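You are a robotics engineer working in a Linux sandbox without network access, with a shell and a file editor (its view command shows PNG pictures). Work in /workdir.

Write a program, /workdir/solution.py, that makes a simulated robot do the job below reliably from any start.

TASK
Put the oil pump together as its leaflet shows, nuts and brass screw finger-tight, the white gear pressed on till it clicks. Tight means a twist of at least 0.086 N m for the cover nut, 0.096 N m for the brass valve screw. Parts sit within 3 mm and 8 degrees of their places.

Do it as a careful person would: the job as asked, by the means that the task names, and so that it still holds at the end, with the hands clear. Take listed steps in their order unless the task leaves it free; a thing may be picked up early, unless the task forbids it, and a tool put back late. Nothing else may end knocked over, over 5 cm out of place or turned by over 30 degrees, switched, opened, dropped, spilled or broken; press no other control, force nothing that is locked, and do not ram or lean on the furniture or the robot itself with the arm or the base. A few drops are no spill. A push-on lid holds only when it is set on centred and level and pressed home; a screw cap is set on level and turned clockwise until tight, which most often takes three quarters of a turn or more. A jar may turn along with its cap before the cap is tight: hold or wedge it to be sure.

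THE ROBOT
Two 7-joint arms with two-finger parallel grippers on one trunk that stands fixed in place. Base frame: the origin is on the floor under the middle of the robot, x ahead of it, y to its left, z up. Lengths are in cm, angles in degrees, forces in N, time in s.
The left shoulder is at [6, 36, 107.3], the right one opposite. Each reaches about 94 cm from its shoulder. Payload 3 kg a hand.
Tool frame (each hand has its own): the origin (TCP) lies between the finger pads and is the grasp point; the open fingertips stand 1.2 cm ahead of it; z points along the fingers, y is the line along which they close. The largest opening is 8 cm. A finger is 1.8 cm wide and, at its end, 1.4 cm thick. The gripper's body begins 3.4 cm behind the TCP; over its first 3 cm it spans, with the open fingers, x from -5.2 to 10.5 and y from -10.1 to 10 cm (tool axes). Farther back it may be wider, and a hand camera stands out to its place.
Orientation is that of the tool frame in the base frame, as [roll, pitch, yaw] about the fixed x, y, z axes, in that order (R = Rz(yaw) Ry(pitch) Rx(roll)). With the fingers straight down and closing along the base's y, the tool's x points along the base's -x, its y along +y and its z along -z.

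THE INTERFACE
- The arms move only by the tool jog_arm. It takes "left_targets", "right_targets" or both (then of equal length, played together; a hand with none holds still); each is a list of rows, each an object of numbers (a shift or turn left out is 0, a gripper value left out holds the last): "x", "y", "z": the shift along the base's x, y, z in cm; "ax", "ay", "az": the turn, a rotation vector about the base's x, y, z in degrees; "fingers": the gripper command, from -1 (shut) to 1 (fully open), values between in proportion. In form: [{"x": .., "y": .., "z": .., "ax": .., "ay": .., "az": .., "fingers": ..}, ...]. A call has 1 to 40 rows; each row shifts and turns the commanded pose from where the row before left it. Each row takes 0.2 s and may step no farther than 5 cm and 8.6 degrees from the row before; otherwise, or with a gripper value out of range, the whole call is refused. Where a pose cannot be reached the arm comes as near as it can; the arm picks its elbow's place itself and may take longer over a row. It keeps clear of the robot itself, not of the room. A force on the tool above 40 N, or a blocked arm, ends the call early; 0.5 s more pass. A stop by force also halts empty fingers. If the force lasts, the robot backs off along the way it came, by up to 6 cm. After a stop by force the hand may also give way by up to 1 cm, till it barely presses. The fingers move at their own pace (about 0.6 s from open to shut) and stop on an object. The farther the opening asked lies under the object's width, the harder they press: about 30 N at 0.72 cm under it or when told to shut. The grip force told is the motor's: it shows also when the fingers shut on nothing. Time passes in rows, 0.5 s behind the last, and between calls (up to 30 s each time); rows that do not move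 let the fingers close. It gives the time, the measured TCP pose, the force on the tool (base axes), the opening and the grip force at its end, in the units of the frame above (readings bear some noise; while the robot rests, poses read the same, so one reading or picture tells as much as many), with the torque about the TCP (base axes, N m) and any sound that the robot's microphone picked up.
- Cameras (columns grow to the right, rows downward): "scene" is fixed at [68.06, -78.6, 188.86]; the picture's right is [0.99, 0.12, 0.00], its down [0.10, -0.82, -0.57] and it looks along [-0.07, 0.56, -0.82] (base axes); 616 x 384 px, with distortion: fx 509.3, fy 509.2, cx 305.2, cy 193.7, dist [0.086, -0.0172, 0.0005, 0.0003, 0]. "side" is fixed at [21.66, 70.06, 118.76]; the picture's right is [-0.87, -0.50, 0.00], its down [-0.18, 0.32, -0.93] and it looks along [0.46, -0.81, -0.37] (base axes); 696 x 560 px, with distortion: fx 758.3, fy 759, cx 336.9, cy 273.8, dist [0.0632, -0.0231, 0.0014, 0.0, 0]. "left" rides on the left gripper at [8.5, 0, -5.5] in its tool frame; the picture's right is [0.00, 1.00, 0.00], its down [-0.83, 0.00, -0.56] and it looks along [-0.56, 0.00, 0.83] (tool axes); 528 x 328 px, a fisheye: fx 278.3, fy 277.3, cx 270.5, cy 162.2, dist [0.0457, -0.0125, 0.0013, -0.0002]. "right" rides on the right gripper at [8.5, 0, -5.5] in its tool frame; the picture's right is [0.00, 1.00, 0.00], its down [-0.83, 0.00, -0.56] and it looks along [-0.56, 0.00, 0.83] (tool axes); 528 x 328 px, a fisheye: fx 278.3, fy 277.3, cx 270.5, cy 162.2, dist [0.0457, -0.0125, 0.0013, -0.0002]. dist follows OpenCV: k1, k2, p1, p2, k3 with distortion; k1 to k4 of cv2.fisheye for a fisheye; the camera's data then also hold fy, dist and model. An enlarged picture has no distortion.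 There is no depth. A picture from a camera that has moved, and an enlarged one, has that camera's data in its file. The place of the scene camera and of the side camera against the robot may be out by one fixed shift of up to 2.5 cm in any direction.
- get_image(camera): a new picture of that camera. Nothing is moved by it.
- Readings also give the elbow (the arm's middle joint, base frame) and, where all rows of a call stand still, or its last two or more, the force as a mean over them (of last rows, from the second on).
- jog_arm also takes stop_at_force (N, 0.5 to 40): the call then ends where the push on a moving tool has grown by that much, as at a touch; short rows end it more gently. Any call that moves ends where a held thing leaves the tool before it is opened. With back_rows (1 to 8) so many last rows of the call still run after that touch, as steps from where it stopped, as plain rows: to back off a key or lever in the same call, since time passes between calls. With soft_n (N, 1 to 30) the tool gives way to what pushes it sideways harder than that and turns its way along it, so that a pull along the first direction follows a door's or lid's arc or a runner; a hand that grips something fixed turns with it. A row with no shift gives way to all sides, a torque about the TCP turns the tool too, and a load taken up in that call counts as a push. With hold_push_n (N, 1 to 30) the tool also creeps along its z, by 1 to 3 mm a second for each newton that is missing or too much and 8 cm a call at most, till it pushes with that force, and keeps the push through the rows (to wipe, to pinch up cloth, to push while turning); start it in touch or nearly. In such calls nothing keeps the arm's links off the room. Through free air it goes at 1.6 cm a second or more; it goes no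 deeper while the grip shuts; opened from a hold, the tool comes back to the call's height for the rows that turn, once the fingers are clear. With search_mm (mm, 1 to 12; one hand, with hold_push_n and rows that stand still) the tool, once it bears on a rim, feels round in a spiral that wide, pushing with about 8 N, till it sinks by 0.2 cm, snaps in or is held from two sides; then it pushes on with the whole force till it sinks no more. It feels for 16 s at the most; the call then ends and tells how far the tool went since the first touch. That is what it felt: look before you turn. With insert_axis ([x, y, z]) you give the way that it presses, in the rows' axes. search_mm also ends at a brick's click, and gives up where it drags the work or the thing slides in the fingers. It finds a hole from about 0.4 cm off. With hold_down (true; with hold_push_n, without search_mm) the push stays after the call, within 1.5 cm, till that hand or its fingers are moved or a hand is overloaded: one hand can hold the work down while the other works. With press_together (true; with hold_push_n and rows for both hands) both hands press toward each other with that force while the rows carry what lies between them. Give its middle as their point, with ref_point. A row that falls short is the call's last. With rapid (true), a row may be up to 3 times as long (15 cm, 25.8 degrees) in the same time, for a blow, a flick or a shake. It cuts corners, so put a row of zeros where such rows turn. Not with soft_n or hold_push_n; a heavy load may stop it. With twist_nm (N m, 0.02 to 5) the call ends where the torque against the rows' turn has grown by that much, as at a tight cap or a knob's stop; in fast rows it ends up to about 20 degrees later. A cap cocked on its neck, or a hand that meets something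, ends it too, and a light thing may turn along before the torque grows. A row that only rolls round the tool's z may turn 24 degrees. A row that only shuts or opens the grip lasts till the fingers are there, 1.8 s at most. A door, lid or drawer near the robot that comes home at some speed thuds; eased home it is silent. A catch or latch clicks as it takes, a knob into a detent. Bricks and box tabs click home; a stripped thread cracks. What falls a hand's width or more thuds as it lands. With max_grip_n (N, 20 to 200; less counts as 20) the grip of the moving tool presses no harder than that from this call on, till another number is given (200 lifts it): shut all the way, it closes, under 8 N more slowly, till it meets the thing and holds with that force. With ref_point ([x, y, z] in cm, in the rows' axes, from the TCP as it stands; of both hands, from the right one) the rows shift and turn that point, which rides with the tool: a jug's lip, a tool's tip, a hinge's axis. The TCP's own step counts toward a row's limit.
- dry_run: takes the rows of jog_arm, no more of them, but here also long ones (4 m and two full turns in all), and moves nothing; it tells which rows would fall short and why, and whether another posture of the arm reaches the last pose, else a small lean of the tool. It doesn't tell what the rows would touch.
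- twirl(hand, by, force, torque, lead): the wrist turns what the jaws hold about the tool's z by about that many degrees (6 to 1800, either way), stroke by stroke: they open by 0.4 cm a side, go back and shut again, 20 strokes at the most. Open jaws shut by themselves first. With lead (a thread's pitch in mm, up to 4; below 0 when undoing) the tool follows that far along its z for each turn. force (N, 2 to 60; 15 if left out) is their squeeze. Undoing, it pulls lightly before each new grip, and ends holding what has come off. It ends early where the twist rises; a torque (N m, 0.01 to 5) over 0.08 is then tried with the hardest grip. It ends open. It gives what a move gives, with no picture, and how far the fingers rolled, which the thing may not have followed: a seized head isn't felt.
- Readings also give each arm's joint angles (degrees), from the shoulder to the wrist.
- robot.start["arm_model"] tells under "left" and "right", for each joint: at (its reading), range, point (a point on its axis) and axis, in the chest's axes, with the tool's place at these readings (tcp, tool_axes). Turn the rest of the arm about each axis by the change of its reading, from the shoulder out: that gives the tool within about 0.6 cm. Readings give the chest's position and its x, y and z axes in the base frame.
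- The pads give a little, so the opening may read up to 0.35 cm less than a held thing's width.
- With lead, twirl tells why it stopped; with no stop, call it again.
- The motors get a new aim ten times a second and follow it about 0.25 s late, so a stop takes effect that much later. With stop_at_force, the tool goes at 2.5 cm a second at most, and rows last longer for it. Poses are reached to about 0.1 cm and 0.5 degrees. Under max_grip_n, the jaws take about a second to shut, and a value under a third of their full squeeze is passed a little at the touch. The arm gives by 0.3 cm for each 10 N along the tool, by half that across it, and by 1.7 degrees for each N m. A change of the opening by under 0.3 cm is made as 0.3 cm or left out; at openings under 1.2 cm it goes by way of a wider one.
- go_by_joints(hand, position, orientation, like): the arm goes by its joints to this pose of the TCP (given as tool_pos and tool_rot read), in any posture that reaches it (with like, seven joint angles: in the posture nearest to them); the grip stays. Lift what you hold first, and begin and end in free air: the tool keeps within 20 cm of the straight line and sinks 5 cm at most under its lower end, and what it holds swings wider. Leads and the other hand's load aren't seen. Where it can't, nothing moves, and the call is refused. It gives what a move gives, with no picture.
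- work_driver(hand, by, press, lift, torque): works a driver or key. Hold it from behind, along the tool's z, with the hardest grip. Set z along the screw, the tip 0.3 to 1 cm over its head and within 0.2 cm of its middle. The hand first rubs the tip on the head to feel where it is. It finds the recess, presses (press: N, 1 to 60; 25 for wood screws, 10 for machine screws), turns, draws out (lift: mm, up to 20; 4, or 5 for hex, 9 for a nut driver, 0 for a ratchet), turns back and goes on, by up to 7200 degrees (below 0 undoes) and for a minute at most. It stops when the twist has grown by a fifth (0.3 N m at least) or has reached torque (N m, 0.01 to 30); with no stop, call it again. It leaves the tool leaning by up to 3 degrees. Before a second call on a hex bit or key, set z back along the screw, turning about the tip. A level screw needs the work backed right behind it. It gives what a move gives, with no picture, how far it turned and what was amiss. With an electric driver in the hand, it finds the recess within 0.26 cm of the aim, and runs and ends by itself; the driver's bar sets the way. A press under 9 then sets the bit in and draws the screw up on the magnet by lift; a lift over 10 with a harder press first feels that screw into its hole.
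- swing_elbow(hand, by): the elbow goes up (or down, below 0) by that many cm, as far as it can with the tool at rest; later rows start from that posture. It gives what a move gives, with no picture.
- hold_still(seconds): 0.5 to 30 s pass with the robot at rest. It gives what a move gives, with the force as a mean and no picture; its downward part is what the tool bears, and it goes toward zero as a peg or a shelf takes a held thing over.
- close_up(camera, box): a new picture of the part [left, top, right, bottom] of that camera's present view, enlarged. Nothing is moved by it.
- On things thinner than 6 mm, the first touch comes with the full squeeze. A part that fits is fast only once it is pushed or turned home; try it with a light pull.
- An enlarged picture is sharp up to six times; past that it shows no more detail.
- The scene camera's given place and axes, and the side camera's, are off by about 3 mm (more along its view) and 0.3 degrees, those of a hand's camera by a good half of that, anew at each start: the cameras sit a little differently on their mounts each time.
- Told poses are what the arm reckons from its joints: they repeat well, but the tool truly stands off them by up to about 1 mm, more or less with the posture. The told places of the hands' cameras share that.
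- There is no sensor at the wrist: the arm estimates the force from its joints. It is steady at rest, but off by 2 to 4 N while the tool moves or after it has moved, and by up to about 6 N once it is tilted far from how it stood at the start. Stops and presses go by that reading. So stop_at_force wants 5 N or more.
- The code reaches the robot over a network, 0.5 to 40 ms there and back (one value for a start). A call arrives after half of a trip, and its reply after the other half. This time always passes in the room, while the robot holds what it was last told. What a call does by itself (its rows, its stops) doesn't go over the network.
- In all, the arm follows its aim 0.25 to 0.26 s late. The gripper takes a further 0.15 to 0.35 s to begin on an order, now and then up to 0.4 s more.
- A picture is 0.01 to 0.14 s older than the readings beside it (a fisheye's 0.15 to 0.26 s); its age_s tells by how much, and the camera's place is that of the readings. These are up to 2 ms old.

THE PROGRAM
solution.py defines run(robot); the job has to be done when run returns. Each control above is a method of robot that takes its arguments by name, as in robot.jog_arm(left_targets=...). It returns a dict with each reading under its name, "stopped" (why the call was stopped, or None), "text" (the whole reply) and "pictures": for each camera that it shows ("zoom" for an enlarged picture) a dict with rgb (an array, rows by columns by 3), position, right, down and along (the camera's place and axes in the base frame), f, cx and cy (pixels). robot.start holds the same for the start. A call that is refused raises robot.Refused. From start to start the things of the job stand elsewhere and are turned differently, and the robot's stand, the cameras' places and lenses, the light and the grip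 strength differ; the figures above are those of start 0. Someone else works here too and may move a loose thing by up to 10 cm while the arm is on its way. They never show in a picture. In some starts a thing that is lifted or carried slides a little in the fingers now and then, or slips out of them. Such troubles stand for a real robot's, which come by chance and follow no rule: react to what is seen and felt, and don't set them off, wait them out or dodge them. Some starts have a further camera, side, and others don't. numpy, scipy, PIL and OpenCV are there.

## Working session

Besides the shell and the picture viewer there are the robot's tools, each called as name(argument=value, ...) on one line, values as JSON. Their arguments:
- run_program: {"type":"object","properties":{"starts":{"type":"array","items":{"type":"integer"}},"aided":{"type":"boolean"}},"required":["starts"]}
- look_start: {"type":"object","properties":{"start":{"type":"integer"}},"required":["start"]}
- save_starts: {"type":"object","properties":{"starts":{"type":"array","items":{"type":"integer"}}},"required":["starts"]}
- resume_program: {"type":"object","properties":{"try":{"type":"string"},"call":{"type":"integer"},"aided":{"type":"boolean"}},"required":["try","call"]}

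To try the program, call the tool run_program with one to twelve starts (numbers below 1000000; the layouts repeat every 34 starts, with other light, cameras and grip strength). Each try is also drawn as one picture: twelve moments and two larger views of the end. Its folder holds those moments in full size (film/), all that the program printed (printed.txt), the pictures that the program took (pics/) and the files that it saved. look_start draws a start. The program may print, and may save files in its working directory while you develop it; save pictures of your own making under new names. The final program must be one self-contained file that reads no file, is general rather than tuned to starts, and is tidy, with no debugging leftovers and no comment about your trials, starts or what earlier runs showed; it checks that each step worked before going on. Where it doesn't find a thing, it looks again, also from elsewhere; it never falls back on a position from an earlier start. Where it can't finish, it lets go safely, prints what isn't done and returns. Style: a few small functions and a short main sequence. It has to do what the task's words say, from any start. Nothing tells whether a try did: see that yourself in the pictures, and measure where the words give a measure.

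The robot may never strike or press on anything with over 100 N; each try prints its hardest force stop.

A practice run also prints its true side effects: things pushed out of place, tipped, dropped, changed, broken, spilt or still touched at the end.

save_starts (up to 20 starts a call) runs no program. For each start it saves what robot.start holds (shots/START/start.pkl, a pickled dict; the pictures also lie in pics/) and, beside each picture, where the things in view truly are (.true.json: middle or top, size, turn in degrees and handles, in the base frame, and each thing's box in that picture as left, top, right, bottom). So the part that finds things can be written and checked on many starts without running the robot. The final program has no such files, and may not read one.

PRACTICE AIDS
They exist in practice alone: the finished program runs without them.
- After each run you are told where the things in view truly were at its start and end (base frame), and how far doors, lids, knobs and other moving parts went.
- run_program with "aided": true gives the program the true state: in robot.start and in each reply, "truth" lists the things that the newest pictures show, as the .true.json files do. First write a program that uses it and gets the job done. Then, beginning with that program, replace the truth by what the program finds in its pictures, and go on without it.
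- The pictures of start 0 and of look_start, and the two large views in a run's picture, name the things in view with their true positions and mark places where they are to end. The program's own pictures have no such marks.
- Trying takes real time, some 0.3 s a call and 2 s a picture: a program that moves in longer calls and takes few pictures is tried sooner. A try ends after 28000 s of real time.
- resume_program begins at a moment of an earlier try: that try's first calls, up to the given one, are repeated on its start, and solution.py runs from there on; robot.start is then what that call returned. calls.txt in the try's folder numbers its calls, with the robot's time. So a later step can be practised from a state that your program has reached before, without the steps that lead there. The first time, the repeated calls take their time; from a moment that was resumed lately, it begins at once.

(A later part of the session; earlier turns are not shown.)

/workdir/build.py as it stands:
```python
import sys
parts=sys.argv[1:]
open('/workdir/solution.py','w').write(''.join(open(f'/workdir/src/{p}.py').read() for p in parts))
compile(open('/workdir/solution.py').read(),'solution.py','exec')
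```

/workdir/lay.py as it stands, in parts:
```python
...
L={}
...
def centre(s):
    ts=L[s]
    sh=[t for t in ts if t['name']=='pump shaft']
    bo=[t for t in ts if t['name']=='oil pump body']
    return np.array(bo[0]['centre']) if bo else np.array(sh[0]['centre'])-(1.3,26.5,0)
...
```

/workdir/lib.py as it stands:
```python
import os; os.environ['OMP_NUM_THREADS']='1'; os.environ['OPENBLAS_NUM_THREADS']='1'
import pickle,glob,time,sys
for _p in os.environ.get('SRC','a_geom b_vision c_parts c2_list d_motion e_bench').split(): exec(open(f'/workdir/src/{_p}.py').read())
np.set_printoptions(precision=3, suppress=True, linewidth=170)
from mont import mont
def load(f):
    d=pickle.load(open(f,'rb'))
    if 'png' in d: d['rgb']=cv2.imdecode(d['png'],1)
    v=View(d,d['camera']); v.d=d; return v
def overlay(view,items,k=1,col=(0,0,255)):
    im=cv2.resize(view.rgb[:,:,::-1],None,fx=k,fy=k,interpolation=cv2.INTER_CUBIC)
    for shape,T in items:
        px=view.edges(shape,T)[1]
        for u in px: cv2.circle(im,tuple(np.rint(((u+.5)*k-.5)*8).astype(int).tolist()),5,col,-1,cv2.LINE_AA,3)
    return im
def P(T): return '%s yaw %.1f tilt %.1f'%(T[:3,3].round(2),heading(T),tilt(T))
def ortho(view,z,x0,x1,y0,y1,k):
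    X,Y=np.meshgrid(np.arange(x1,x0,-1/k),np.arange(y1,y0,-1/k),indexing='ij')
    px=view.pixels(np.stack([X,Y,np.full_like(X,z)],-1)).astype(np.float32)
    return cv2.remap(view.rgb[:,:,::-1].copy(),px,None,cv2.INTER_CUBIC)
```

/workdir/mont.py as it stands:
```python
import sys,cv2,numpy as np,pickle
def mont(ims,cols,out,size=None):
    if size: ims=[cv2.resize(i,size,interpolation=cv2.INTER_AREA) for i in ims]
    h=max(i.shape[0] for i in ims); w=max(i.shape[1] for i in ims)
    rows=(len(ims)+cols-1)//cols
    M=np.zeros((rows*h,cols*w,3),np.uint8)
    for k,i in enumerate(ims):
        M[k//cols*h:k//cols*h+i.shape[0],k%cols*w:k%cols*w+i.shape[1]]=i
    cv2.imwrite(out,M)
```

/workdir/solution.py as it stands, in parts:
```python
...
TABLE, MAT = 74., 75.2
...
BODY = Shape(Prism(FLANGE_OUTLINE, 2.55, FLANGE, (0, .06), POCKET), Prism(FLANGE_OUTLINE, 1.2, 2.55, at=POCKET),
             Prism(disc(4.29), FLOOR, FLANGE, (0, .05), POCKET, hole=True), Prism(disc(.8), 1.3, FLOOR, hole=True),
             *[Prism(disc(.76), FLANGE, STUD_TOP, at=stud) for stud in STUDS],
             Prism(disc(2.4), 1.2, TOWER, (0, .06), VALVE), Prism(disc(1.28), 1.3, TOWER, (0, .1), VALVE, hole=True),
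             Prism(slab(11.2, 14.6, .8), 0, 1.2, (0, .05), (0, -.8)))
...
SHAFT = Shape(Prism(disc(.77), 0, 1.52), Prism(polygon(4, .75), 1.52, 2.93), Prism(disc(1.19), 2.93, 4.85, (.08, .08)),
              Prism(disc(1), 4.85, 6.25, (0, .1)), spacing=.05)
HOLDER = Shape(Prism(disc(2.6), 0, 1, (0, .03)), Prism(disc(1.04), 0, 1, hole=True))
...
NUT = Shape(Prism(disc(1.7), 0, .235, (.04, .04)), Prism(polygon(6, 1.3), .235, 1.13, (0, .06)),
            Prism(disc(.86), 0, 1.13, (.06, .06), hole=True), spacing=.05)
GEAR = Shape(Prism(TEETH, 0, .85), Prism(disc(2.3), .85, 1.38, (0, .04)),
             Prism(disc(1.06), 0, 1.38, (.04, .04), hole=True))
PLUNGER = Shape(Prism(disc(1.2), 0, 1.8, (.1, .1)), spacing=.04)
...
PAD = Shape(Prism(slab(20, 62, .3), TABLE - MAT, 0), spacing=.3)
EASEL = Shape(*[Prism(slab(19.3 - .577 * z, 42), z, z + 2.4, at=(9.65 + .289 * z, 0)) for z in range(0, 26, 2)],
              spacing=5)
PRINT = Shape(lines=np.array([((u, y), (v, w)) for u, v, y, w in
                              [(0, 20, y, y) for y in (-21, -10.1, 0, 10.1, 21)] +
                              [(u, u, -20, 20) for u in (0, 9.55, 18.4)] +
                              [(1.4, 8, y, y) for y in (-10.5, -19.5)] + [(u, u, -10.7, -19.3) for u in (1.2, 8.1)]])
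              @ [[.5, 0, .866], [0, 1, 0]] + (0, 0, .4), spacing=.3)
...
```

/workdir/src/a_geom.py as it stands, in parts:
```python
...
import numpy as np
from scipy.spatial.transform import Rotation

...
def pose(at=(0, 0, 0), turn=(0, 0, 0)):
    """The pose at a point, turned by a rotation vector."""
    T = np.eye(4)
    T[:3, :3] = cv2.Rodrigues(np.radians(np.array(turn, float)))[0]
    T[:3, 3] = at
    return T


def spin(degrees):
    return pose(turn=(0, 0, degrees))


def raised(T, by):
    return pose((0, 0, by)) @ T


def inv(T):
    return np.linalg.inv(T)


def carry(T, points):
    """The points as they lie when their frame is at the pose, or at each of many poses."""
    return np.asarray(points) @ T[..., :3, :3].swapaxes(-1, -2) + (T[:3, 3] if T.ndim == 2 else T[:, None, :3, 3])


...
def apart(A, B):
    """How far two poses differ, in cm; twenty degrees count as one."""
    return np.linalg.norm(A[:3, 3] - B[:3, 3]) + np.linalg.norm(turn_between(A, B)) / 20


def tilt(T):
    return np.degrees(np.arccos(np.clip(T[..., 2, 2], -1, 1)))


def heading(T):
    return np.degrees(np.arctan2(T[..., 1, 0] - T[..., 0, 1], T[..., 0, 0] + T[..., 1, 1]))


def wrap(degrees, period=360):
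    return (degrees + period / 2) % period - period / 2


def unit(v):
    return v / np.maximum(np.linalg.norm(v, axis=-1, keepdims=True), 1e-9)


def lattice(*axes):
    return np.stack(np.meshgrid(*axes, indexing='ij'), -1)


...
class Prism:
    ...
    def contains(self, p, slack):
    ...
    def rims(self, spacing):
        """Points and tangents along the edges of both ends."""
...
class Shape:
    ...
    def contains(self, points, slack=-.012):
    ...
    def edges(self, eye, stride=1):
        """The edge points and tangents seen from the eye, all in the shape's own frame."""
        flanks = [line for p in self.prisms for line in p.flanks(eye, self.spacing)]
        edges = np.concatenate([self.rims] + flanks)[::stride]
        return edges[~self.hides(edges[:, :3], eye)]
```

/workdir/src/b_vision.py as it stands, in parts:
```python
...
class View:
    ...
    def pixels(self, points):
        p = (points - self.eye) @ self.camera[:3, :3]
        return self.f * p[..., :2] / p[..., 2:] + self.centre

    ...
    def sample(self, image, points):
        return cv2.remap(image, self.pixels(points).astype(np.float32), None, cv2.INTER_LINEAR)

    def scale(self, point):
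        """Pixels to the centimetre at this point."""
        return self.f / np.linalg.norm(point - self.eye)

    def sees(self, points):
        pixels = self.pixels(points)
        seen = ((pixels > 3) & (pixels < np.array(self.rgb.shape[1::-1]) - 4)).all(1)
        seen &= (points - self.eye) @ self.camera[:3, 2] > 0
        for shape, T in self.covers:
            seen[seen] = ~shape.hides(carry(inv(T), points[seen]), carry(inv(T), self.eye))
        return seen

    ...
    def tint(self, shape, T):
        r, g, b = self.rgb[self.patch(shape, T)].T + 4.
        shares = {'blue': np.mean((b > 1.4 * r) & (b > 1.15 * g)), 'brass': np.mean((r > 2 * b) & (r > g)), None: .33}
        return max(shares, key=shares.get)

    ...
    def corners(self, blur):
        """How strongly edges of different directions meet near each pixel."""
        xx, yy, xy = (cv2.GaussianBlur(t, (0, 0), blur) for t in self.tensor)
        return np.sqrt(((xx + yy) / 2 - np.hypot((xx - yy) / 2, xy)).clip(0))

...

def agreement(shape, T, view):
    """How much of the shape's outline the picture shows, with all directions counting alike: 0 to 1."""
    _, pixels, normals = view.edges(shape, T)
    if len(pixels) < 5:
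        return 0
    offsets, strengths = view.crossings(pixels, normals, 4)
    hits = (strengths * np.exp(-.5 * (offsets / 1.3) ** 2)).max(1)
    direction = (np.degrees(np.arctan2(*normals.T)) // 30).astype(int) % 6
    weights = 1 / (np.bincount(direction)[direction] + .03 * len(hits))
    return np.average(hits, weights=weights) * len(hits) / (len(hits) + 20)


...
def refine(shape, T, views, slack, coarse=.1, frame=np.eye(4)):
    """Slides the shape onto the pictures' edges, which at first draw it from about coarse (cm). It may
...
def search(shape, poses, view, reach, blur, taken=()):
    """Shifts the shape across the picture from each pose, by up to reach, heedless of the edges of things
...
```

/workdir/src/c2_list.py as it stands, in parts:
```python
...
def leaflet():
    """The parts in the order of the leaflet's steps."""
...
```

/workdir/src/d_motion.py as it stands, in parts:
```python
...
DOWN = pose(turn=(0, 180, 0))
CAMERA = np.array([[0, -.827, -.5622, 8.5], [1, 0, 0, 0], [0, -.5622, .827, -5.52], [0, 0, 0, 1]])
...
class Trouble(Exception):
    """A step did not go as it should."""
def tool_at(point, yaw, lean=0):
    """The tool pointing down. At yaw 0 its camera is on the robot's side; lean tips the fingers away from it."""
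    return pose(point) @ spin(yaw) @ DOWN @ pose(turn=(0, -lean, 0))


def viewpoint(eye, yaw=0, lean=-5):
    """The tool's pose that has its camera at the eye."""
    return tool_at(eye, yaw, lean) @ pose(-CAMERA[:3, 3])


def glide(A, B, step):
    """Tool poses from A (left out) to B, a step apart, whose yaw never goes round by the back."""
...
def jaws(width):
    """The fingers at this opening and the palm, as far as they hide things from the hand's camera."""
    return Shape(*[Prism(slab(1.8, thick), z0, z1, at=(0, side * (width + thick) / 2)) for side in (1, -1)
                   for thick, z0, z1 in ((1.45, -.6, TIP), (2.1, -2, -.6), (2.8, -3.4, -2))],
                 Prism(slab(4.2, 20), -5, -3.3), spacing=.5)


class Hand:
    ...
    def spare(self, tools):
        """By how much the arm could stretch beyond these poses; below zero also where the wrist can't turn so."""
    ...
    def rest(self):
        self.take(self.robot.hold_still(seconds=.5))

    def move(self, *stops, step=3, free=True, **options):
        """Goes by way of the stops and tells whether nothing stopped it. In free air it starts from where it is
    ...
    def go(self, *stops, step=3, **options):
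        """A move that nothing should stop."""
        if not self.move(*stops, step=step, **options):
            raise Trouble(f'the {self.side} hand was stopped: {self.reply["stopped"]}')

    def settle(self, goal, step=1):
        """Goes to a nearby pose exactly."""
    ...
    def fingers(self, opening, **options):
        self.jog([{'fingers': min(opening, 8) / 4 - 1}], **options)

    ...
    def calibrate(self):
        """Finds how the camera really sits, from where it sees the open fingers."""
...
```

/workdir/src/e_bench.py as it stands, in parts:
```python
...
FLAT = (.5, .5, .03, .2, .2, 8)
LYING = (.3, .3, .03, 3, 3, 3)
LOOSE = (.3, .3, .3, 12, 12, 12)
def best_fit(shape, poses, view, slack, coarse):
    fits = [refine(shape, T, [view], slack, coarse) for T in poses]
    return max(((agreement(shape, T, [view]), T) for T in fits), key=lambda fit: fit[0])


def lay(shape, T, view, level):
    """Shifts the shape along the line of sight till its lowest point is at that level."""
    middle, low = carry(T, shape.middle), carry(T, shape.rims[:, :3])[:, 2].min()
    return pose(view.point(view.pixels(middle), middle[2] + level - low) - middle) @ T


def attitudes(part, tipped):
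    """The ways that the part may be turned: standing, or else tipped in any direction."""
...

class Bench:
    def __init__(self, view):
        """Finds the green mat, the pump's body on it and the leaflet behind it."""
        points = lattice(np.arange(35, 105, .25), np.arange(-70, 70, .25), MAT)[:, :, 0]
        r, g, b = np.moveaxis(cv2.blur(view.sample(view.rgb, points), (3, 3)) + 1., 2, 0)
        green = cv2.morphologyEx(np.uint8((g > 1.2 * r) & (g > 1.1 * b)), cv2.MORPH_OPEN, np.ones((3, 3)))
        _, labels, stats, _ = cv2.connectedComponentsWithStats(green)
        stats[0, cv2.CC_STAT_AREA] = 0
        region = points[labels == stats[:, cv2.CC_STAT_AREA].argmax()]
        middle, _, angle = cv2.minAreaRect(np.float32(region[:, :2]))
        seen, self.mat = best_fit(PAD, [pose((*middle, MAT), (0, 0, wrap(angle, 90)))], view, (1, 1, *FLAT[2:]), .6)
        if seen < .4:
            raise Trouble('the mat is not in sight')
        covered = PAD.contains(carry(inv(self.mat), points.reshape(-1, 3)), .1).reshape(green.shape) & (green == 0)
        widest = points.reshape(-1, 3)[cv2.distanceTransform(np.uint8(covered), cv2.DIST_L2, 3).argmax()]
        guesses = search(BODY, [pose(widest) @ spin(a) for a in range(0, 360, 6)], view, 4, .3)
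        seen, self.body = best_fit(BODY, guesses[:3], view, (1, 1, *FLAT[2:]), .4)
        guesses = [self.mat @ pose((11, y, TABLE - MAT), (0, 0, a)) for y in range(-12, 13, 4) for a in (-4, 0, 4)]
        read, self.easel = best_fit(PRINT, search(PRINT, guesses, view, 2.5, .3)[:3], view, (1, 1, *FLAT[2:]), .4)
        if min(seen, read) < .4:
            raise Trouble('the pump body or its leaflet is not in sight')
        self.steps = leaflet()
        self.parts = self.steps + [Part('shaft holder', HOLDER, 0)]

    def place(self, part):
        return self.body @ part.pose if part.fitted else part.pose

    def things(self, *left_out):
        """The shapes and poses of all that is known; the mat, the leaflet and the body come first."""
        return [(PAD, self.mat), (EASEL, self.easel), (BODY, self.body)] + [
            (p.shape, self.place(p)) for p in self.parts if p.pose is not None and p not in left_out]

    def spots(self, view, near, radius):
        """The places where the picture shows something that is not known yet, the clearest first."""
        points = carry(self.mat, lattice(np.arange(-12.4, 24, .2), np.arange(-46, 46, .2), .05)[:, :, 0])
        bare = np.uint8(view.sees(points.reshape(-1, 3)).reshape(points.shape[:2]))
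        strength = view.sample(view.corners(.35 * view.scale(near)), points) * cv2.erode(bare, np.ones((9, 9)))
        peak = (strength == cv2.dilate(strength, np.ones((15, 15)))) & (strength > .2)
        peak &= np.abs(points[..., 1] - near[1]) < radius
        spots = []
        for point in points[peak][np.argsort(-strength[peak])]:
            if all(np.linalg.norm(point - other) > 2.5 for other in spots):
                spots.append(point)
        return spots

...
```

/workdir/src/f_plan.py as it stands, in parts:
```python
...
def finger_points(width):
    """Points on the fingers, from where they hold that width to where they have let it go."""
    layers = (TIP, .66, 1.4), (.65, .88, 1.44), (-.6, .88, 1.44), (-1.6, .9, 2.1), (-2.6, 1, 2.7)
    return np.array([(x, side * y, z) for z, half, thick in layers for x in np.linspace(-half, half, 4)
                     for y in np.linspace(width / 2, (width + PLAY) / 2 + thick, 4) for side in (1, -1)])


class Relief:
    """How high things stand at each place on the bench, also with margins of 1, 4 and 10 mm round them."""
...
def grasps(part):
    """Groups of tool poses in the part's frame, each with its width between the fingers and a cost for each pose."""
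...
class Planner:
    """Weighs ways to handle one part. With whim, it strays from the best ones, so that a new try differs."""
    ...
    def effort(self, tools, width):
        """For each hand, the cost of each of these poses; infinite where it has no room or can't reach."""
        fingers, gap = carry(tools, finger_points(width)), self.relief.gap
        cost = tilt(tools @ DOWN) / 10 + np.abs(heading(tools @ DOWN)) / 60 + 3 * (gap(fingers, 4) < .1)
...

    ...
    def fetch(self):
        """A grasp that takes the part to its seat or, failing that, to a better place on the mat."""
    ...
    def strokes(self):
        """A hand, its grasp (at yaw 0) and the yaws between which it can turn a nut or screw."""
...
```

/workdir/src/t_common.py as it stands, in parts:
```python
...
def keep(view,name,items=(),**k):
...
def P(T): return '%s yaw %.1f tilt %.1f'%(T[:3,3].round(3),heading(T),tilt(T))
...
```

```bash
cd /workdir && python3 - <<'EOF'
p='src/e_bench.py'; s=open(p).read()
s=s.replace("agreement(shape, T, [view])","agreement(shape, T, view)")
a=s.index('class Bench'); b=s.index('    def place(')
s=s[:a]+'''class Bench:
    def __init__(self):
        self.parts, self.fixtures = leaflet(), []
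        self.mat = self.body = self.easel = None

    def locate(self, view):
        """Finds the green mat, the pump's body on it and the leaflet behind it; tells whether all are in sight."""
        points = lattice(np.arange(35, 105, .25), np.arange(-70, 70, .25), MAT)[:, :, 0]
        r, g, b = np.moveaxis(cv2.blur(view.sample(view.rgb, points), (3, 3)) + 1., 2, 0)
        green = cv2.morphologyEx(np.uint8((g > 1.2 * r) & (g > 1.1 * b)), cv2.MORPH_OPEN, np.ones((3, 3)))
        _, labels, stats, _ = cv2.connectedComponentsWithStats(green)
        stats[0, cv2.CC_STAT_AREA] = 0
        region = points[labels == stats[:, cv2.CC_STAT_AREA].argmax()]
        middle, _, angle = cv2.minAreaRect(np.float32(region[:, :2]))
        slack = (1, 1, *FLAT[2:])
        mat_seen, mat = best_fit(PAD, [pose((*middle, MAT), (0, 0, wrap(angle, 90)))], view, slack, .6)
        covered = PAD.contains(carry(inv(mat), points.reshape(-1, 3)), .1).reshape(green.shape) & (green == 0)
        widest = points.reshape(-1, 3)[cv2.distanceTransform(np.uint8(covered), cv2.DIST_L2, 3).argmax()]
        guesses = search(BODY, [pose(widest) @ spin(a) for a in range(0, 360, 6)], view, 4, .3)
        body_seen, body = best_fit(BODY, guesses[:3], view, slack, .4)
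        guesses = [mat @ pose((11, y, TABLE - MAT), (0, 0, a)) for y in range(-12, 13, 4) for a in (-4, 0, 4)]
        easel_seen, easel = best_fit(PRINT, search(PRINT, guesses, view, 2.5, .3)[:3], view, slack, .4)
        found = min(mat_seen, body_seen, easel_seen) > .3
        if found:
            self.mat, self.body, self.easel = mat, body, easel
        return found

'''+s[b:]
s=s.replace('''        return [(PAD, self.mat), (EASEL, self.easel), (BODY, self.body)] + [
''','''        return [(PAD, self.mat), (EASEL, self.easel), (BODY, self.body)] + self.fixtures + [
''')
a=s.index('    def spots(')
s=s[:a]+'''    def spots(self, view, near, span):
        """The places between two y where the picture shows something that is not known yet, the clearest first."""
        points = carry(self.mat, lattice(np.arange(-12.4, 28, .2), np.arange(-52, 52, .2), .05)[:, :, 0])
        bare = np.uint8(view.sees(points.reshape(-1, 3)).reshape(points.shape[:2]))
        strength = view.sample(view.corners(.35 * view.scale(near)), points) * cv2.erode(bare, np.ones((9, 9)))
        peak = (strength == cv2.dilate(strength, np.ones((15, 15)))) & (strength > .2)
        peak &= (points[..., 1] > span[0]) & (points[..., 1] < span[1])
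        spots = []
        for point in points[peak][np.argsort(-strength[peak])]:
            if all(np.linalg.norm(point - other) > 2.5 for other in spots):
                spots.append(point)
        return spots[:16]

    def possible(self, part, T):
        """Whether the part could be there: on the table or the mat, and not inside anything."""
        points = carry(T, np.r_[part.shape.rims[::3, :3], [part.shape.middle]])
        under = carry(inv(self.mat), points[-1:]) * (1, 1, 0)
        inside = [shape.contains(carry(inv(C), points), -.3 if shape is PAD else -.1).mean()
                  for shape, C in self.things(part) if shape not in (EASEL, HOLDER)]
        return max(inside) < .03 and (points[:, 2].min() < MAT - .5 or PAD.contains(under, .3)[0])

    def match(self, part, view, spot, tipped):
        """How well the part fits what the picture shows near the spot, and in which pose."""
        shape, blur = part.shape, .06 + .02 * part.shape.size
        view.covers[1:] = self.things(part)
        poses = [lay(shape, pose(spot) @ R @ pose(-shape.middle), view, MAT) for R in attitudes(part, tipped)]
        guesses = search(shape, poses, view, 1.5 + .45 * shape.size, blur, view.covers[3:])
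        fits = [(0, None)]
        for T, level in product(guesses[:10 if tipped else 2], (TABLE, MAT)):
            for slack in (LOOSE, LOOSE, LYING) if tipped else (FLAT,):
                T = refine(shape, lay(shape, T, view, level), [view], slack, 1.5 * blur if slack != LYING else .05)
                score = agreement(shape, T, view)
                if score < .2:
                    break
            shown = view.sees(view.edges(shape, T, whole=True)[0]).mean()
            if shown > .45 and view.tint(shape, T) == part.tint and self.possible(part, T):
                fits.append((score - .1 * (1 - shown), T))
        return max(fits, key=lambda fit: fit[0])

    def candidates(self, part, pictures, tipped):
        """The part's fits to close pictures of spots, each with its score and picture, the best first."""
        fits = []
        for view, spot in pictures:
            view.covers[1:] = self.things(part)
            if view.sees(spot[None])[0] and all(fit[0] < .65 for fit in fits):
                fits.append((*self.match(part, view, spot, tipped), view))
        return sorted((fit for fit in fits if fit[0] > .33), key=lambda fit: -fit[0])
'''
open(p,'w').write(s)
EOF
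cat > src/g_job.py <<'EOF'


# ---------------------------------------------------------------- moving about the bench and looking for the parts

class Scout:
    """Moves one hand at a time over the bench and keeps track of what is there."""

    def __init__(self, robot):
        self.hands = [Hand(robot, side) for side in ('left', 'right')]
        self.hand, self.bench = self.hands[1], Bench()
        self.load = self.held = None    # the part in the hand, and its pose in the tool's frame
        self.tries = 0
        for hand in self.hands:
            hand.fingers(8)
            hand.move(hand.home, step=4.5)
            hand.calibrate()

    def planner(self, part):
        return Planner(self.bench, part, self.hands, whim=self.tries)

    def use(self, hand):
        if hand is not self.hand:
            self.travel(self.hand.home)
            self.hand = hand

    def travel(self, goal):
        """Goes up, across and down, no higher than it takes to clear everything."""
        hand = self.hand
        path = np.array([hand.pose] + glide(hand.pose, goal, 2))
        if self.bench.mat is not None:
            points = [PALM, finger_points(hand.width)]
            if self.load:
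                points.append(carry(self.held, self.load.shape.rims[::5, :3]))
            gaps = Relief(self.bench.things(self.load)).gap(carry(path, np.concatenate(points)), 10)
            z = np.maximum(path[:, 2, 3], maximum_filter1d(path[:, 2, 3] + 1.2 - gaps, 3))
            path[:, 2, 3] = np.minimum(np.maximum.accumulate(z), np.maximum.accumulate(z[::-1])[::-1])
        if apart(path[0], hand.pose) > .1:
            hand.go(path[0], step=1.5)
        hand.go(*path[1:])
        hand.settle(goal)

    def look(self, point, radius, *left_out):
        return self.hand.look(point, radius, self.bench.things(self.load, *left_out))

    def overview(self):
        for y in (-6, 10, -22, 2):
            self.travel(viewpoint((40, y, 113), 0, 8))
            load = [(self.load.shape, self.hand.pose @ self.held)] if self.load else []
            if self.bench.locate(self.hand.look((72, y, MAT), 45, load)):
                return
        raise Trouble('the mat, the pump body or the leaflet is not in sight')

    def survey(self):
        """Looks over the whole bench, each time from other places, and takes close pictures of what stands out."""
        bench, pictures = self.bench, []
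        self.overview()
        for part in bench.parts:
            if not part.fitted:
                part.pose = None
        back, aside = ((0, 0), (4, 5), (-5, -5), (8, -3))[self.tries % 4]
        for y in (-30, -10, 10, 30):
            tool, middle = viewpoint(carry(bench.mat, (back - 10, aside + y, 25))), carry(bench.mat, (2, y, 0))
            hand = max(self.hands, key=lambda hand: hand.spare(tool))
            self.use(hand)
            hand.fingers(8)
            self.travel(pose((min(hand.spare(tool) - 2, 0) * 1.3, 0, 0)) @ tool)
            if y == -10:
                self.find_body(self.look(bench.body[:3, 3], 10), coarse=.5)
            span = middle[1] + np.array((-30 if y == -30 else -12, 30 if y == 30 else 12))
            for spot in bench.spots(self.look(middle, 17 + 2 * self.tries), middle, span):
                pictures.append((self.look(spot, 6), spot))
        self.identify(pictures)

    def identify(self, pictures):
        """Finds the loose parts. The plain plunger resembles a piece of almost anything, so it comes last."""
        loose = sorted((part for part in self.bench.parts if not part.fitted), key=lambda part: -part.shape.size)
        for plain, tipped, part in product((False, True), (False, True), loose):
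            if part.pose is None and (part.shape is PLUNGER) == plain:
                fits = self.bench.candidates(part, pictures, tipped)
                if tipped:
                    fits += self.bench.candidates(part, pictures, False)[:1]
                    fits = [self.second_look(part, *fit[1:]) for fit in sorted(fits, key=lambda fit: -fit[0])[:3]
                            if fit[0] > fits[0][0] - .2]
                for score, T, view in sorted(fits, key=lambda fit: fit[0]):
                    if score > (.36 if tipped else .55):
                        part.pose, part.view = T, view
                if part.shape is SHAFT and part.pose is not None and not self.bench.fixtures:
                    self.bench.fixtures.append((HOLDER, part.pose))

    def second_look(self, part, T, first):
        """Checks a doubtful fit from close by and from another side."""
        middle = carry(T, part.shape.middle)
        tools = np.array([tool_at(middle + (0, 0, up), yaw, lean)
                          for yaw, lean, up in product(range(-90, 91, 15), (-10, 0, 10, 20), (7, 12))])
        alike = unit(carry(tools, CAMERA[:3, 3:].T)[:, 0] - middle) @ unit(first.eye - middle)
        costs = self.planner(part).effort(tools, 7) + 20 * np.abs(alike - .88) + (tools[:, 2, 3] - middle[2]) / 2
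        h, k = np.unravel_index(costs.argmin(), costs.shape)
        if np.isinf(costs[h, k]):
            return 0, T, first
        self.use(self.hands[h])
        self.travel(tools[k])
        view = self.look(middle, 2 + part.shape.size / 2, part)
        T = refine(part.shape, T, [first, view], LOOSE, .2)
        return min(agreement(part.shape, T, v) for v in (first, view)), T, view

    def inspect(self, part):
        """Finds the part again from where the hand is now; tells whether it lies as was thought."""
        old, shape = part.pose, part.shape
        spot = carry(old, shape.middle)
        view = self.look(spot, 2.5 + shape.size / 2, part)
        score, T = self.bench.match(part, view, spot, False)
        if score > .5 and tilt(old) < 5:
            turned = heading(T) - heading(old)
            T = T @ spin(wrap(turned, part.period or 1e-6) - turned)
        elif part.view and tilt(old) >= 5:
            T = refine(shape, old, [part.view, view], LOOSE, .2)
            score = agreement(shape, T, view) + .15
        if score < .5:
            score, T = self.bench.match(part, view, spot, True)
        part.pose, part.view = T if score > .45 else None, view
        if part.pose is None:
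            raise Trouble(f'the {part.name} is not where it was')
        return apart(old, T) < .8

    def find_body(self, view, earlier=(), coarse=.2):
        """Fits the body to a picture; with an earlier one from elsewhere, also in its height."""
        for v in (view, *earlier):
            v.covers = [cover for cover in v.covers if cover[0] is not BODY]
        body = refine(BODY, self.bench.body, [view, *earlier], (.5, .5, .15 if earlier else .01, .2, .2, 3), coarse)
        if agreement(BODY, body, view) < .35:
            raise Trouble('the pump body is not where it was')
        self.bench.body = body


# ---------------------------------------------------------------- handling the parts

class Fitter(Scout):
    def take(self, part):
        """Picks the part up, and gives the plan that the grasp was chosen for."""
        for _ in range(4):
            plan = self.planner(part).fetch()
            self.use(plan.hand)
            self.hand.fingers(plan.width + PLAY)
            self.travel(raised(part.pose @ plan.grasp, 4))
            if self.inspect(part):
                self.grasp(part, plan)
                return plan
        raise Trouble(f'the {part.name} does not stay where it is')

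    def grasp(self, part, plan):
        hand, shape = self.hand, part.shape
        hand.settle(raised(part.pose @ plan.grasp, 4))
        hand.go(part.pose @ plan.grasp, step=.4, stop_at_force=8)
        view = self.look(carry(part.pose, shape.middle), 1.5 + shape.size / 2, part)
        rocking = .3 if tilt(part.pose) < 5 else 3
        T = refine(shape, part.pose, [part.view, view], (.2, .2, .15, rocking, rocking, 3))
        if agreement(shape, T, view) < .3:
            raise Trouble(f'the {part.name} is not between the fingers')
        hand.settle(T @ plan.grasp)
        hand.fingers(0, max_grip_n=part.grip)
        if not .72 * plan.width < hand.width < plan.width + .25:
            raise Trouble(f'the fingers did not close on the {part.name} as they should')
        self.load, self.held, part.view = part, inv(hand.pose) @ T, None

    def let_go(self):
        """Opens the fingers a little and rises clear."""
        self.hand.fingers(self.hand.width + PLAY)
        self.load = None
        self.hand.go(raised(self.hand.pose, 3), step=1)

    def lower(self, depth):
        """Goes straight down, and on after a touch while that gets it further. Gives how far it falls short."""
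        hand = self.hand
        goal = raised(hand.pose, -depth)
        for _ in range(4):
            before = hand.pose[2, 3]
            if hand.move(goal, step=.12, stop_at_force=6) or before - hand.pose[2, 3] < .06:
                break
        return hand.pose[2, 3] - goal[2, 3]

    def set_down(self, goal):
        part, hand = self.load, self.hand
        self.travel(raised(goal, 1.5) @ inv(self.held))
        self.lower(1.5)
        T = hand.pose @ self.held
        self.let_go()
        upright = np.abs(T[2, 2]) > .7
        part.pose = pose((*carry(T, part.shape.middle)[:2], MAT), (0, 0, heading(T))) if upright else T

    def watch(self, earlier=()):
        """Sees how the part sits in the hand, and where the body is below it."""
        part, hand = self.load, self.hand
        point = (carry(self.bench.body, (*part.seat[:2], part.mouth)) + hand.pose[:3, 3]) / 2
        view = self.look(point, 5.5)
        T = refine(part.shape, hand.pose @ self.held, [view], (.15, .15, .01, 3, 1, 1), .15, view.camera)
        if agreement(part.shape, T, view) < .35:
            raise Trouble(f'the {part.name} has slipped')
        self.held = inv(hand.pose) @ T
        view.covers.append((part.shape, T))
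        self.find_body(view, earlier)
        return view

    def put_in(self, part, seat):
        """Lines the part up over its place by sight and lowers it in."""
        hand, bench = self.hand, self.bench

        def tool(height):
            return bench.body @ raised(seat, height - part.seat[2]) @ inv(self.held)

        self.travel(tool(part.mouth + 3))
        for aside in ((0, 0), (.1, 0), (-.1, 0)):
            hand.settle(tool(part.mouth + 3))
            above = [self.watch()]
            for _ in range(4):
                hand.settle(tool(part.mouth + .4))
                self.watch(above)
                if apart(hand.pose, tool(part.mouth + .4)) < .06:
                    break
            hand.settle(pose(carry(spin(heading(hand.pose @ DOWN)), (*aside, 0))) @ tool(part.mouth + .4))
            beyond = 0 if part.two_way else .3
            if self.lower(part.mouth + .4 - part.entered + beyond) - beyond < .2:
                part.pose, part.fitted = raised(seat, part.entered - part.seat[2]), True
                return
            hand.go(raised(hand.pose, 1), step=.5)
        raise Trouble(f'the {part.name} does not go in')

    def press(self, part):
        """Pushes the part on till it clicks."""
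        hand = self.hand
        for _ in range(14):
            if not hand.move(raised(hand.aim, -.15), free=False) or 'snap' in str(hand.reply.get('heard')):
                break
        hand.move(hand.pose, free=False)
        if 'snap' not in str(hand.reply.get('heard')):
            pass

    def turn(self, part, angle, width):
        """Turns the nut or screw clockwise along its thread. Tells whether it is so tight that it spreads the jaws."""
        hand, body = self.hand, self.bench.body
        for step in np.diff(np.r_[0:angle - 1:20, angle]):
            sunk = raised(part.pose, -min(part.pitch * step / 360, part.pose[2, 3] - part.seat[2])) @ spin(-step)
            hand.go(body @ sunk @ inv(body @ part.pose) @ hand.aim, free=False)
            part.pose = sunk
            if hand.width > width + .08:
                return True
        return False

    def measure(self, part, earlier=()):
        """Sees where the body is and how the part sits in it; tells how well the picture shows it."""
        bench = self.bench
        view = self.look(carry(bench.place(part), part.shape.middle), 5, part)
        covers, view.covers = view.covers, view.covers + [(part.shape, bench.place(part))]
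        self.find_body(view, earlier)
        view.covers = covers[:1] + bench.things(part)
        guesses = [bench.body @ raised(part.pose, z - part.pose[2, 3]) for z in (part.pose[2, 3], part.seat[2])]
        score, T = best_fit(part.shape, guesses, view, (.02, .02, .3, .3, .3, 8), .1)
        part.pose = raised(pose(part.seat), (inv(bench.body) @ T)[2, 3] - part.seat[2]) @ spin(heading(inv(bench.body) @ T))
        view.covers.append((part.shape, T))
        return score, view

    def tighten(self, part):
        """Turns the nut or screw on, stroke by stroke, till it is tight."""
        hand, grasp, first, last = self.planner(part).strokes()
        width = narrowest = part.holds[0][1]

        def start():
            T = self.bench.place(part)
            yaw = first + 4 - (first + 4 - heading(T) - 30) % 60
            return pose(T[:3, 3]) @ spin(yaw) @ grasp, yaw

        self.use(hand)
        hand.fingers(width + PLAY)
        self.travel(raised(start()[0], 4))
        above = self.measure(part)[1]
        hand.settle(raised(start()[0], 1.5))
        self.measure(part, [above])
        hand.settle(raised(start()[0], 1.5))
        hand.go(start()[0], step=.3, stop_at_force=8)
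        for stroke in range(1, 9 * 360 // (first - last)):
            tool, yaw = start()
            hand.settle(tool)
            hand.fingers(0, max_grip_n=part.grip)
            narrowest = min(narrowest, hand.width)
            if not width - .3 < hand.width < width * 1.16:
                raise Trouble(f'the fingers did not close on the {part.name} as they should')
            if self.turn(part, yaw - last, narrowest):
                return self.let_go()
            hand.fingers(width + PLAY)
            if stroke % (360 // (first - last)) == 0:
                self.measure(part)
        raise Trouble(f'the {part.name} does not get tight')

    def fit(self, part):
        """One try at a step of the leaflet."""
        while not part.fitted:
            if part.pose is None:
                self.survey()
            if part.pose is None:
                raise Trouble(f'the {part.name} is not in sight')
            plan = self.take(part)
            if not plan.direct:
                self.set_down(plan.goal)
                continue
            self.put_in(part, plan.goal)
            if part.shape is GEAR:
                self.press(part)
            if part.pitch:
                self.turn(part, 30, self.hand.width)
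            self.let_go()
        if part.pitch:
            self.tighten(part)
        score, _ = self.measure(part)


def run(robot):
    fitter = Fitter(robot)
    for part in fitter.bench.parts:
        fitter.fit(part)
    fitter.travel(fitter.hand.home)
EOF
sed -i 's/^from scipy.spatial.transform import Rotation/from scipy.ndimage import maximum_filter1d\nfrom scipy.spatial.transform import Rotation/' src/a_geom.py
sed -i "s/d_motion e_bench'/d_motion e_bench f_plan g_job'/" lib.py
cat > e14.py <<'EOF'
from lib import *
import lay as LY
NAME={'shaft':'pump shaft','cover':'pump cover','drive gear':'white drive gear','relief spring':'blue relief spring','valve screw':'brass valve screw'}
OFF={'cover':-90,'cover nut':-30,'valve screw':-30,'shaft':90}
def hands():
    out=[]
    for side,sg in (('left',1),('right',-1)):
        h=Hand.__new__(Hand); h.side,h.sign=side,sg; out.append(h)
    return out
def desc(h,T):
    return '%s y%.0f l%.0f s%.1f'%(h.side[0],heading(T@DOWN),tilt(T@DOWN),h.spare(T))
def bench(s):
    c=LY.centre(s); b=Bench()
    b.body=pose((c[0],c[1]+.8,MAT)); b.mat=pose((c[0]-3.2,c[1],MAT)); b.easel=pose((c[0]+7.8,c[1],TABLE))
    ts=list(LY.L[s]); b.fixtures=[(HOLDER,pose((c[0]+1.3,c[1]+26.5,MAT)))]
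    for p in b.parts:
        t=[t for t in ts if t['name']==NAME.get(p.name,p.name)]
        if not t: continue
        t=t[0]; ts.remove(t)
        if t['tilt']<3: p.pose=pose((*t['centre'][:2],t['foot_top_z'][0]),(0,0,t['yaw']+OFF.get(p.name,0)))
        else:
            try:
                out,_=pickle.load(open(f'/tmp/cand{s}.pkl','rb'))
                Ts=[T for k,i,r,T in out if k<10 and b.parts[k].name==p.name]
                p.pose=min(Ts,key=lambda T:np.linalg.norm(carry(T,p.shape.middle)-t['centre'])+abs(tilt(T)-t['tilt'])/20)
            except Exception as e: pass
    return b
if __name__=='__main__':
  H=hands()
  for s in map(int,sys.argv[1:]):
    b=bench(s); t0=time.time(); out=[]
    for p in b.parts:
        o=p.name[-6:]+':'
        try:
            for k in range(3):
                if p.pose is None: o+=' ?'; break
                pl=Planner(b,p,H).fetch()
                goal=b.body@raised(pl.goal,p.entered-p.seat[2]) if pl.direct else pl.goal
                if not pl.direct or pl.cost>7.5: o+=' %.1f[%s > %s]'%(pl.cost,desc(pl.hand,p.pose@pl.grasp),desc(pl.hand,goal@pl.grasp))
                if pl.direct: break
                o+=' STAGE t%.0f'%tilt(goal)
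                p.pose=pose((*goal[:2,3],MAT),(0,0,heading(goal))) if abs(goal[2,2])>.7 else goal
        except Trouble as e: o+=' !!! '+str(e)
        p.pose=pose(p.seat); p.fitted=True
        if p.pitch:
            try:
                h,g,a,z=Planner(b,p,H).strokes()
                if tilt(g@DOWN)>11 or (a-z<120 and p.shape is NUT): o+=' strokes %s %d..%d l%.0f roll %.0f'%(h.side[0],a,z,tilt(g@DOWN),np.degrees(np.arcsin(g[2,1])))
            except Trouble as e: o+=' !!! '+str(e)
        if not o.endswith(':'): out.append(o)
    print(s,b.body[:2,3],'%.0fs'%(time.time()-t0),*out,sep='\n   ' if out else ' ',flush=True)
EOF
(timeout 550 python3 e14.py 0 1 2 4 7 14 > o1 2>&1 & timeout 550 python3 e14.py 18 23 24 29 30 31 32 > o2 2>&1; wait; cat o1 o2)
```

```text
0
   [75.7 -4.2]
   6s
    rotor: 7.6[l y-126 l15 s7.5 > l y-45 l15 s4.8]
   er nut: strokes r 60..-60 l20 roll 0
   er nut: !!! there is no way to take the cover nut strokes r 40..-20 l10 roll 0
1
   [75.7 -4.2]
   5s
   er nut: strokes r 60..-60 l20 roll 0
   er nut: strokes r 40..-20 l10 roll 0
   spring: 8.0[l y-84 l15 s8.3 > l y-60 l15 s2.1]
2
   [80.7  5.8]
   6s
   cover: 7.8[r y-23 l20 s12.1 > r y30 l20 s1.4]
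   er nut: 8.5[r y-7 l10 s9.4 > r y30 l10 s1.6] strokes l 60..-60 l20 roll 0
   er nut: 13.4[r y-3 l35 s17.6 > r y40 l35 s1.5] strokes l 15..-45 l20 roll 0
    screw: !!! there is no way to take the valve screw strokes r 90..30 l35 roll 0
4
   [70.7 -9.2]
   6s
   er nut: strokes r 60..-60 l20 roll 0
   er nut: strokes r 30..-30 l0 roll 0
   spring: 8.1[l y-25 l10 s8.1 > l y-60 l10 s2.0]
    screw: 8.3[l y-6 l10 s14.8 > l y-50 l10 s2.2]
7
   [ 80.7 -14.2]
   9s
    rotor: !!! there is no way to take the inner rotor
   shaft: 11.8[r y20 l40 s1.2 > r y20 l40 s13.1]
   er nut: strokes r 60..-60 l20 roll 0
   er nut: !!! there is no way to take the cover nut strokes r 35..-25 l15 roll 0
   lunger: 2.9[l y-4 l5 s4.4 > l y-0 l5 s7.3] STAGE t0
14
   [70.7 -4.2]
   5s
    rotor: 12.2[l y-52 l25 s5.3 > l y-4 l30 s11.8]
   er nut: strokes r 30..-30 l0 roll 0
   er nut: strokes r 30..-30 l0 roll 0
18
   [ 80.7 -14.2]
   10s
    rotor: 3.9[l y-44 l5 s5.1 > l y-0 l5 s4.1] STAGE t0
    rotor: !!! there is no way to take the inner rotor
   shaft: 11.8[r y20 l40 s1.2 > r y20 l40 s13.1]
   er nut: strokes r 60..-60 l20 roll 0
   er nut: strokes r 35..-25 l15 roll 0
   lunger: 2.7[l y-3 l5 s10.0 > l y-0 l5 s4.5] STAGE t0
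23
   [70.7 -9.2]
   6s
    rotor: !!! there is no way to take the outer rotor
    rotor: 18.1[l y-12 l30 s22.2 > l y45 l45 s8.1] STAGE t165
   er nut: !!! there is no way to take the cover nut strokes r 60..-60 l20 roll 0
   er nut: strokes r 30..-30 l0 roll 0
24
   [65.7 -4.2]
   7s
   er nut: strokes r 30..-30 l0 roll 0
   er nut: strokes r 30..-30 l0 roll 0
   lunger: 19.8[l y-106 l30 s9.4 > l y90 l45 s20.8] STAGE t165
29
   [80.7 -9.2]
   4s
   shaft: 9.1[l y-10 l30 s10.7 > l y-10 l30 s1.7]
   er nut: strokes r 60..-60 l20 roll 0
   er nut: 8.4[r y4 l15 s15.2 > r y20 l15 s2.9] strokes r 40..-20 l20 roll 0
30
   [80.7  0.8]
   9s
   er nut: strokes l 50..-70 l25 roll 0
   er nut: 38.9[r y10 l8 s14.1 > r y-0 l5 s4.8] STAGE t95 36.8[r y-0 l5 s7.8 > r y0 l5 s7.8] STAGE t95 36.8[r y0 l5 s7.8 > r y0 l5 s7.8] STAGE t95 strokes l 10..-50 l25 roll 0
   lunger: 8.1[l y-0 l20 s10.0 > l y-60 l20 s1.3]
   spring: 8.6[l y-26 l20 s9.3 > l y-60 l20 s1.3]
    screw: 10.8[l y2 l25 s6.9 > l y-40 l25 s3.2] strokes r 95..35 l25 roll 0
31
   [70.7 -4.2]
   8s
   er nut: strokes r 30..-30 l0 roll 0
   er nut: 35.8[l y2 l1 s17.7 > l y-0 l5 s17.2] STAGE t95 19.7[l y-0 l35 s26.6 > l y90 l45 s20.6] STAGE t15 strokes r 30..-30 l0 roll 0
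32
   [80.7  5.8]
   5s
    rotor: 11.7[r y19 l35 s7.6 > r y-22 l35 s0.8]
    rotor: 9.4[l y-26 l23 s17.5 > l y-135 l25 s2.6]
   cover: 8.6[r y78 l25 s18.2 > r y10 l25 s2.3]
   er nut: 8.7[r y13 l10 s8.2 > r y30 l10 s1.6] strokes l 60..-60 l20 roll 0
   er nut: 9.7[l y16 l15 s7.3 > l y0 l15 s1.4] strokes l 15..-45 l20 roll 0
    screw: 9.6[l y72 l15 s16.1 > l y-40 l15 s2.7] strokes r 90..30 l35 roll 0
```

```bash
cd /workdir && cat > e15.py <<'EOF'
from e14 import *
H=hands()
for a in sys.argv[1:]:
    s,k=map(int,a.split(':')); b=bench(s)
    for p in b.parts[:k]: p.pose=pose(p.seat); p.fitted=True
    p=b.parts[k]; pl=Planner(b,p,H); print(s,p.name,P(p.pose),'rel mat',carry(inv(b.mat),p.pose[:3,3]),'axis',p.pose[:3,2])
    for q in b.parts:
        if q is not p and not q.fitted and q.pose is not None and np.linalg.norm(q.pose[:3,3]-p.pose[:3,3])<7: print('   near',q.name,q.pose[:3,3]-p.pose[:3,3])
    for tools,w,c in grasps(p):
        T=p.pose@tools; g=pl.relief.gap
        f=g(carry(T,finger_points(w)),1)>=.1; pm=g(carry(T,PALM),10)>=.4; sp=np.array([h.spare(T) for h in H]).max(0)
        print('  w',w,len(T),'fingers',f.sum(),'palm',pm.sum(),'both',(f&pm).sum(),'reach',(sp>.7).sum(),'all',(f&pm&(sp>.7)).sum(),'best spare',sp[f&pm].max(initial=-99), 'best gap',g(carry(T,finger_points(w)),1)[pm&(sp>.7)].max(initial=-99))
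EOF
python3 e15.py 0:5 2:9 7:1 7:5 18:1 23:0 23:4 30:5
```

```text
0 cover nut [ 83.33 -35.4   74.87] yaw 31.2 tilt 101.4 rel mat [ 10.833 -30.399  -0.332] axis [ 0.875 -0.443 -0.197]
  w 1.3 306 fingers 0 palm 0 both 0 reach 0 all 0 best spare -99.0 best gap -99.0
  w 1.6994822029662313 7776 fingers 52 palm 74 both 0 reach 2481 all 0 best spare -99.0 best gap 0.07829151891121455
  w 1.13 36 fingers 0 palm 4 both 0 reach 0 all 0 best spare -99.0 best gap -99.0
2 valve screw [91.8 31.6 74. ] yaw -52.0 tilt 0.0 rel mat [14.3 26.6 -1.2] axis [0. 0. 1.]
  w 1.9 306 fingers 306 palm 27 both 27 reach 24 all 0 best spare -4.953043616274542 best gap -99.0
  w 1.9 306 fingers 306 palm 30 both 30 reach 24 all 0 best spare -4.900325663776485 best gap -99.0
7 inner rotor [88.26 16.55 75.12] yaw 86.4 tilt 89.9 rel mat [10.762 31.545 -0.079] axis [0.75  0.662 0.001]
  w 2.3 204 fingers 48 palm 2 both 2 reach 0 all 0 best spare -17.508320240986905 best gap -99.0
  w 2.8352530755679184 7776 fingers 270 palm 177 both 73 reach 1121 all 0 best spare 0.4125818595678652 best gap -0.0230624320034849
  w 1.4 36 fingers 0 palm 0 both 0 reach 9 all 0 best spare -99.0 best gap -99.0
7 cover nut [ 84.2 -25.3  75.2] yaw -142.0 tilt 0.0 rel mat [  6.7 -10.3   0. ] axis [ 0. -0.  1.]
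  w 1.3 306 fingers 306 palm 0 both 0 reach 108 all 0 best spare -99.0 best gap -99.0
18 inner rotor [89.1 13.3 74. ] yaw -14.0 tilt 0.0 rel mat [11.6 28.3 -1.2] axis [0. 0. 1.]
  w 2.3 204 fingers 0 palm 0 both 0 reach 5 all 0 best spare -99.0 best gap -99.0
23 outer rotor [80.4 16.1 74. ] yaw 163.0 tilt 0.0 rel mat [12.9 26.1 -1.2] axis [0. 0. 1.]
  w 4.2 1836 fingers 304 palm 24 both 0 reach 907 all 0 best spare -99.0 best gap -0.3492451955193161
23 cover nut [ 71.6 -23.8  75.2] yaw 160.0 tilt 0.0 rel mat [  4.1 -13.8   0. ] axis [-0.  0.  1.]
  w 1.3 306 fingers 306 palm 1 both 1 reach 198 all 0 best spare -9.0 best gap -99.0
30 cover nut [ 66.27 -14.52  74.86] yaw -163.7 tilt 94.9 rel mat [-11.234 -14.522  -0.343] axis [-0.98  -0.181 -0.085]
  w 1.3 306 fingers 0 palm 0 both 0 reach 268 all 0 best spare -99.0 best gap -99.0
  w 1.6994822029662313 7776 fingers 74 palm 215 both 37 reach 3628 all 29 best spare 22.07305131275327 best gap 0.40361101696798585
  w 1.13 36 fingers 0 palm 6 both 0 reach 23 all 0 best spare -99.0 best gap -0.7131694389959193
```

```bash
cd /workdir && cat > src/t6.py <<'EOF'

def run(robot):
    L,R=Hand(robot,'left'),Hand(robot,'right')
    for h in (L,R):
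        h.move(h.home,step=4.5); h.calibrate()
    R.fingers(2)
    L.move(viewpoint((48,22,104),-90,50),step=4.5)
    for yaw,lean in ((0,0),(-90,0),(-90,-60),(90,0),(90,60)):
        R.move(tool_at((48,-12,100),yaw,lean),step=4.5); L.rest(); R.rest()
        v=L.look(carry(R.pose,(2,0,-6)),15)
        keep(v,'hand',tool=R.pose)
EOF
python3 build.py a_geom b_vision c_parts c2_list d_motion t_common t6
```

```text
(no output)
```

run_program(starts=[4])

```text
start 4: the program ran to its end; ended at 41 s after 32 calls; force stops 0; side effects: none; picture: runs/018_start4/film.png
truly, at the start (base frame, cm): outer rotor middle [66.4, 5.3, 75.9], turned -62.0 degrees; inner rotor middle [59.2, 12.2, 75.9], turned -126.0 degrees; pump shaft middle [72.0, 16.5, 78.3], turned -90.0 degrees; pump cover middle [69.7, -31.2, 76.0], turned -145.0 degrees; relief plunger middle [67.2, 19.6, 76.1], turned -19.0 degrees; blue relief spring middle [78.2, 15.3, 74.9], turned -25.0 degrees; cover nut middle [67.9, -23.2, 75.7], turned -91.0 degrees; cover nut middle [61.8, -37.8, 75.7], turned 151.0 degrees; white drive gear middle [60.2, -9.4, 75.9], turned 24.0 degrees; brass valve screw middle [72.9, 22.4, 74.9], turned -126.0 degrees; oil pump body middle [70.7, -10.0, 78.2], turned -90.0 degrees; oil pump leaflet middle [88.1, -10.0, 87.3], turned -90.0 degrees
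truly, at the end (base frame, cm): outer rotor middle [66.4, 5.3, 75.9], turned -62.0 degrees; inner rotor middle [59.2, 12.2, 75.9], turned -126.0 degrees; pump shaft middle [72.0, 16.5, 78.3], turned -90.0 degrees; pump cover middle [69.7, -31.2, 76.0], turned -145.0 degrees; relief plunger middle [67.2, 19.6, 76.1], turned -19.0 degrees; blue relief spring middle [78.2, 15.3, 74.9], turned -25.0 degrees; cover nut middle [67.9, -23.2, 75.7], turned -91.0 degrees; cover nut middle [61.8, -37.8, 75.7], turned 151.0 degrees; white drive gear middle [60.2, -9.4, 75.9], turned 24.0 degrees; brass valve screw middle [72.9, 22.4, 74.9], turned -126.0 degrees; oil pump body middle [70.7, -10.0, 78.2], turned -90.0 degrees; oil pump leaflet middle [88.1, -10.0, 87.3], turned -90.0 degrees
```

```bash
cd /workdir && cat > e16.py <<'EOF'
from lib import *
ims=[]
for f in sorted(glob.glob('runs/018_start4/*hand.pkl')):
    v=load(f); im=cv2.resize(v.rgb[:,:,::-1],None,fx=1.2,fy=1.2,interpolation=cv2.INTER_CUBIC)
    for u in v.pixels(carry(v.d['tool'],PALM))*1.2: cv2.circle(im,tuple(np.int32(u).tolist()),2,(0,0,255),-1)
    ims.append(im)
mont(ims,3,'v/a.png')
EOF
python3 e16.py
```

```text
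(no output)
```

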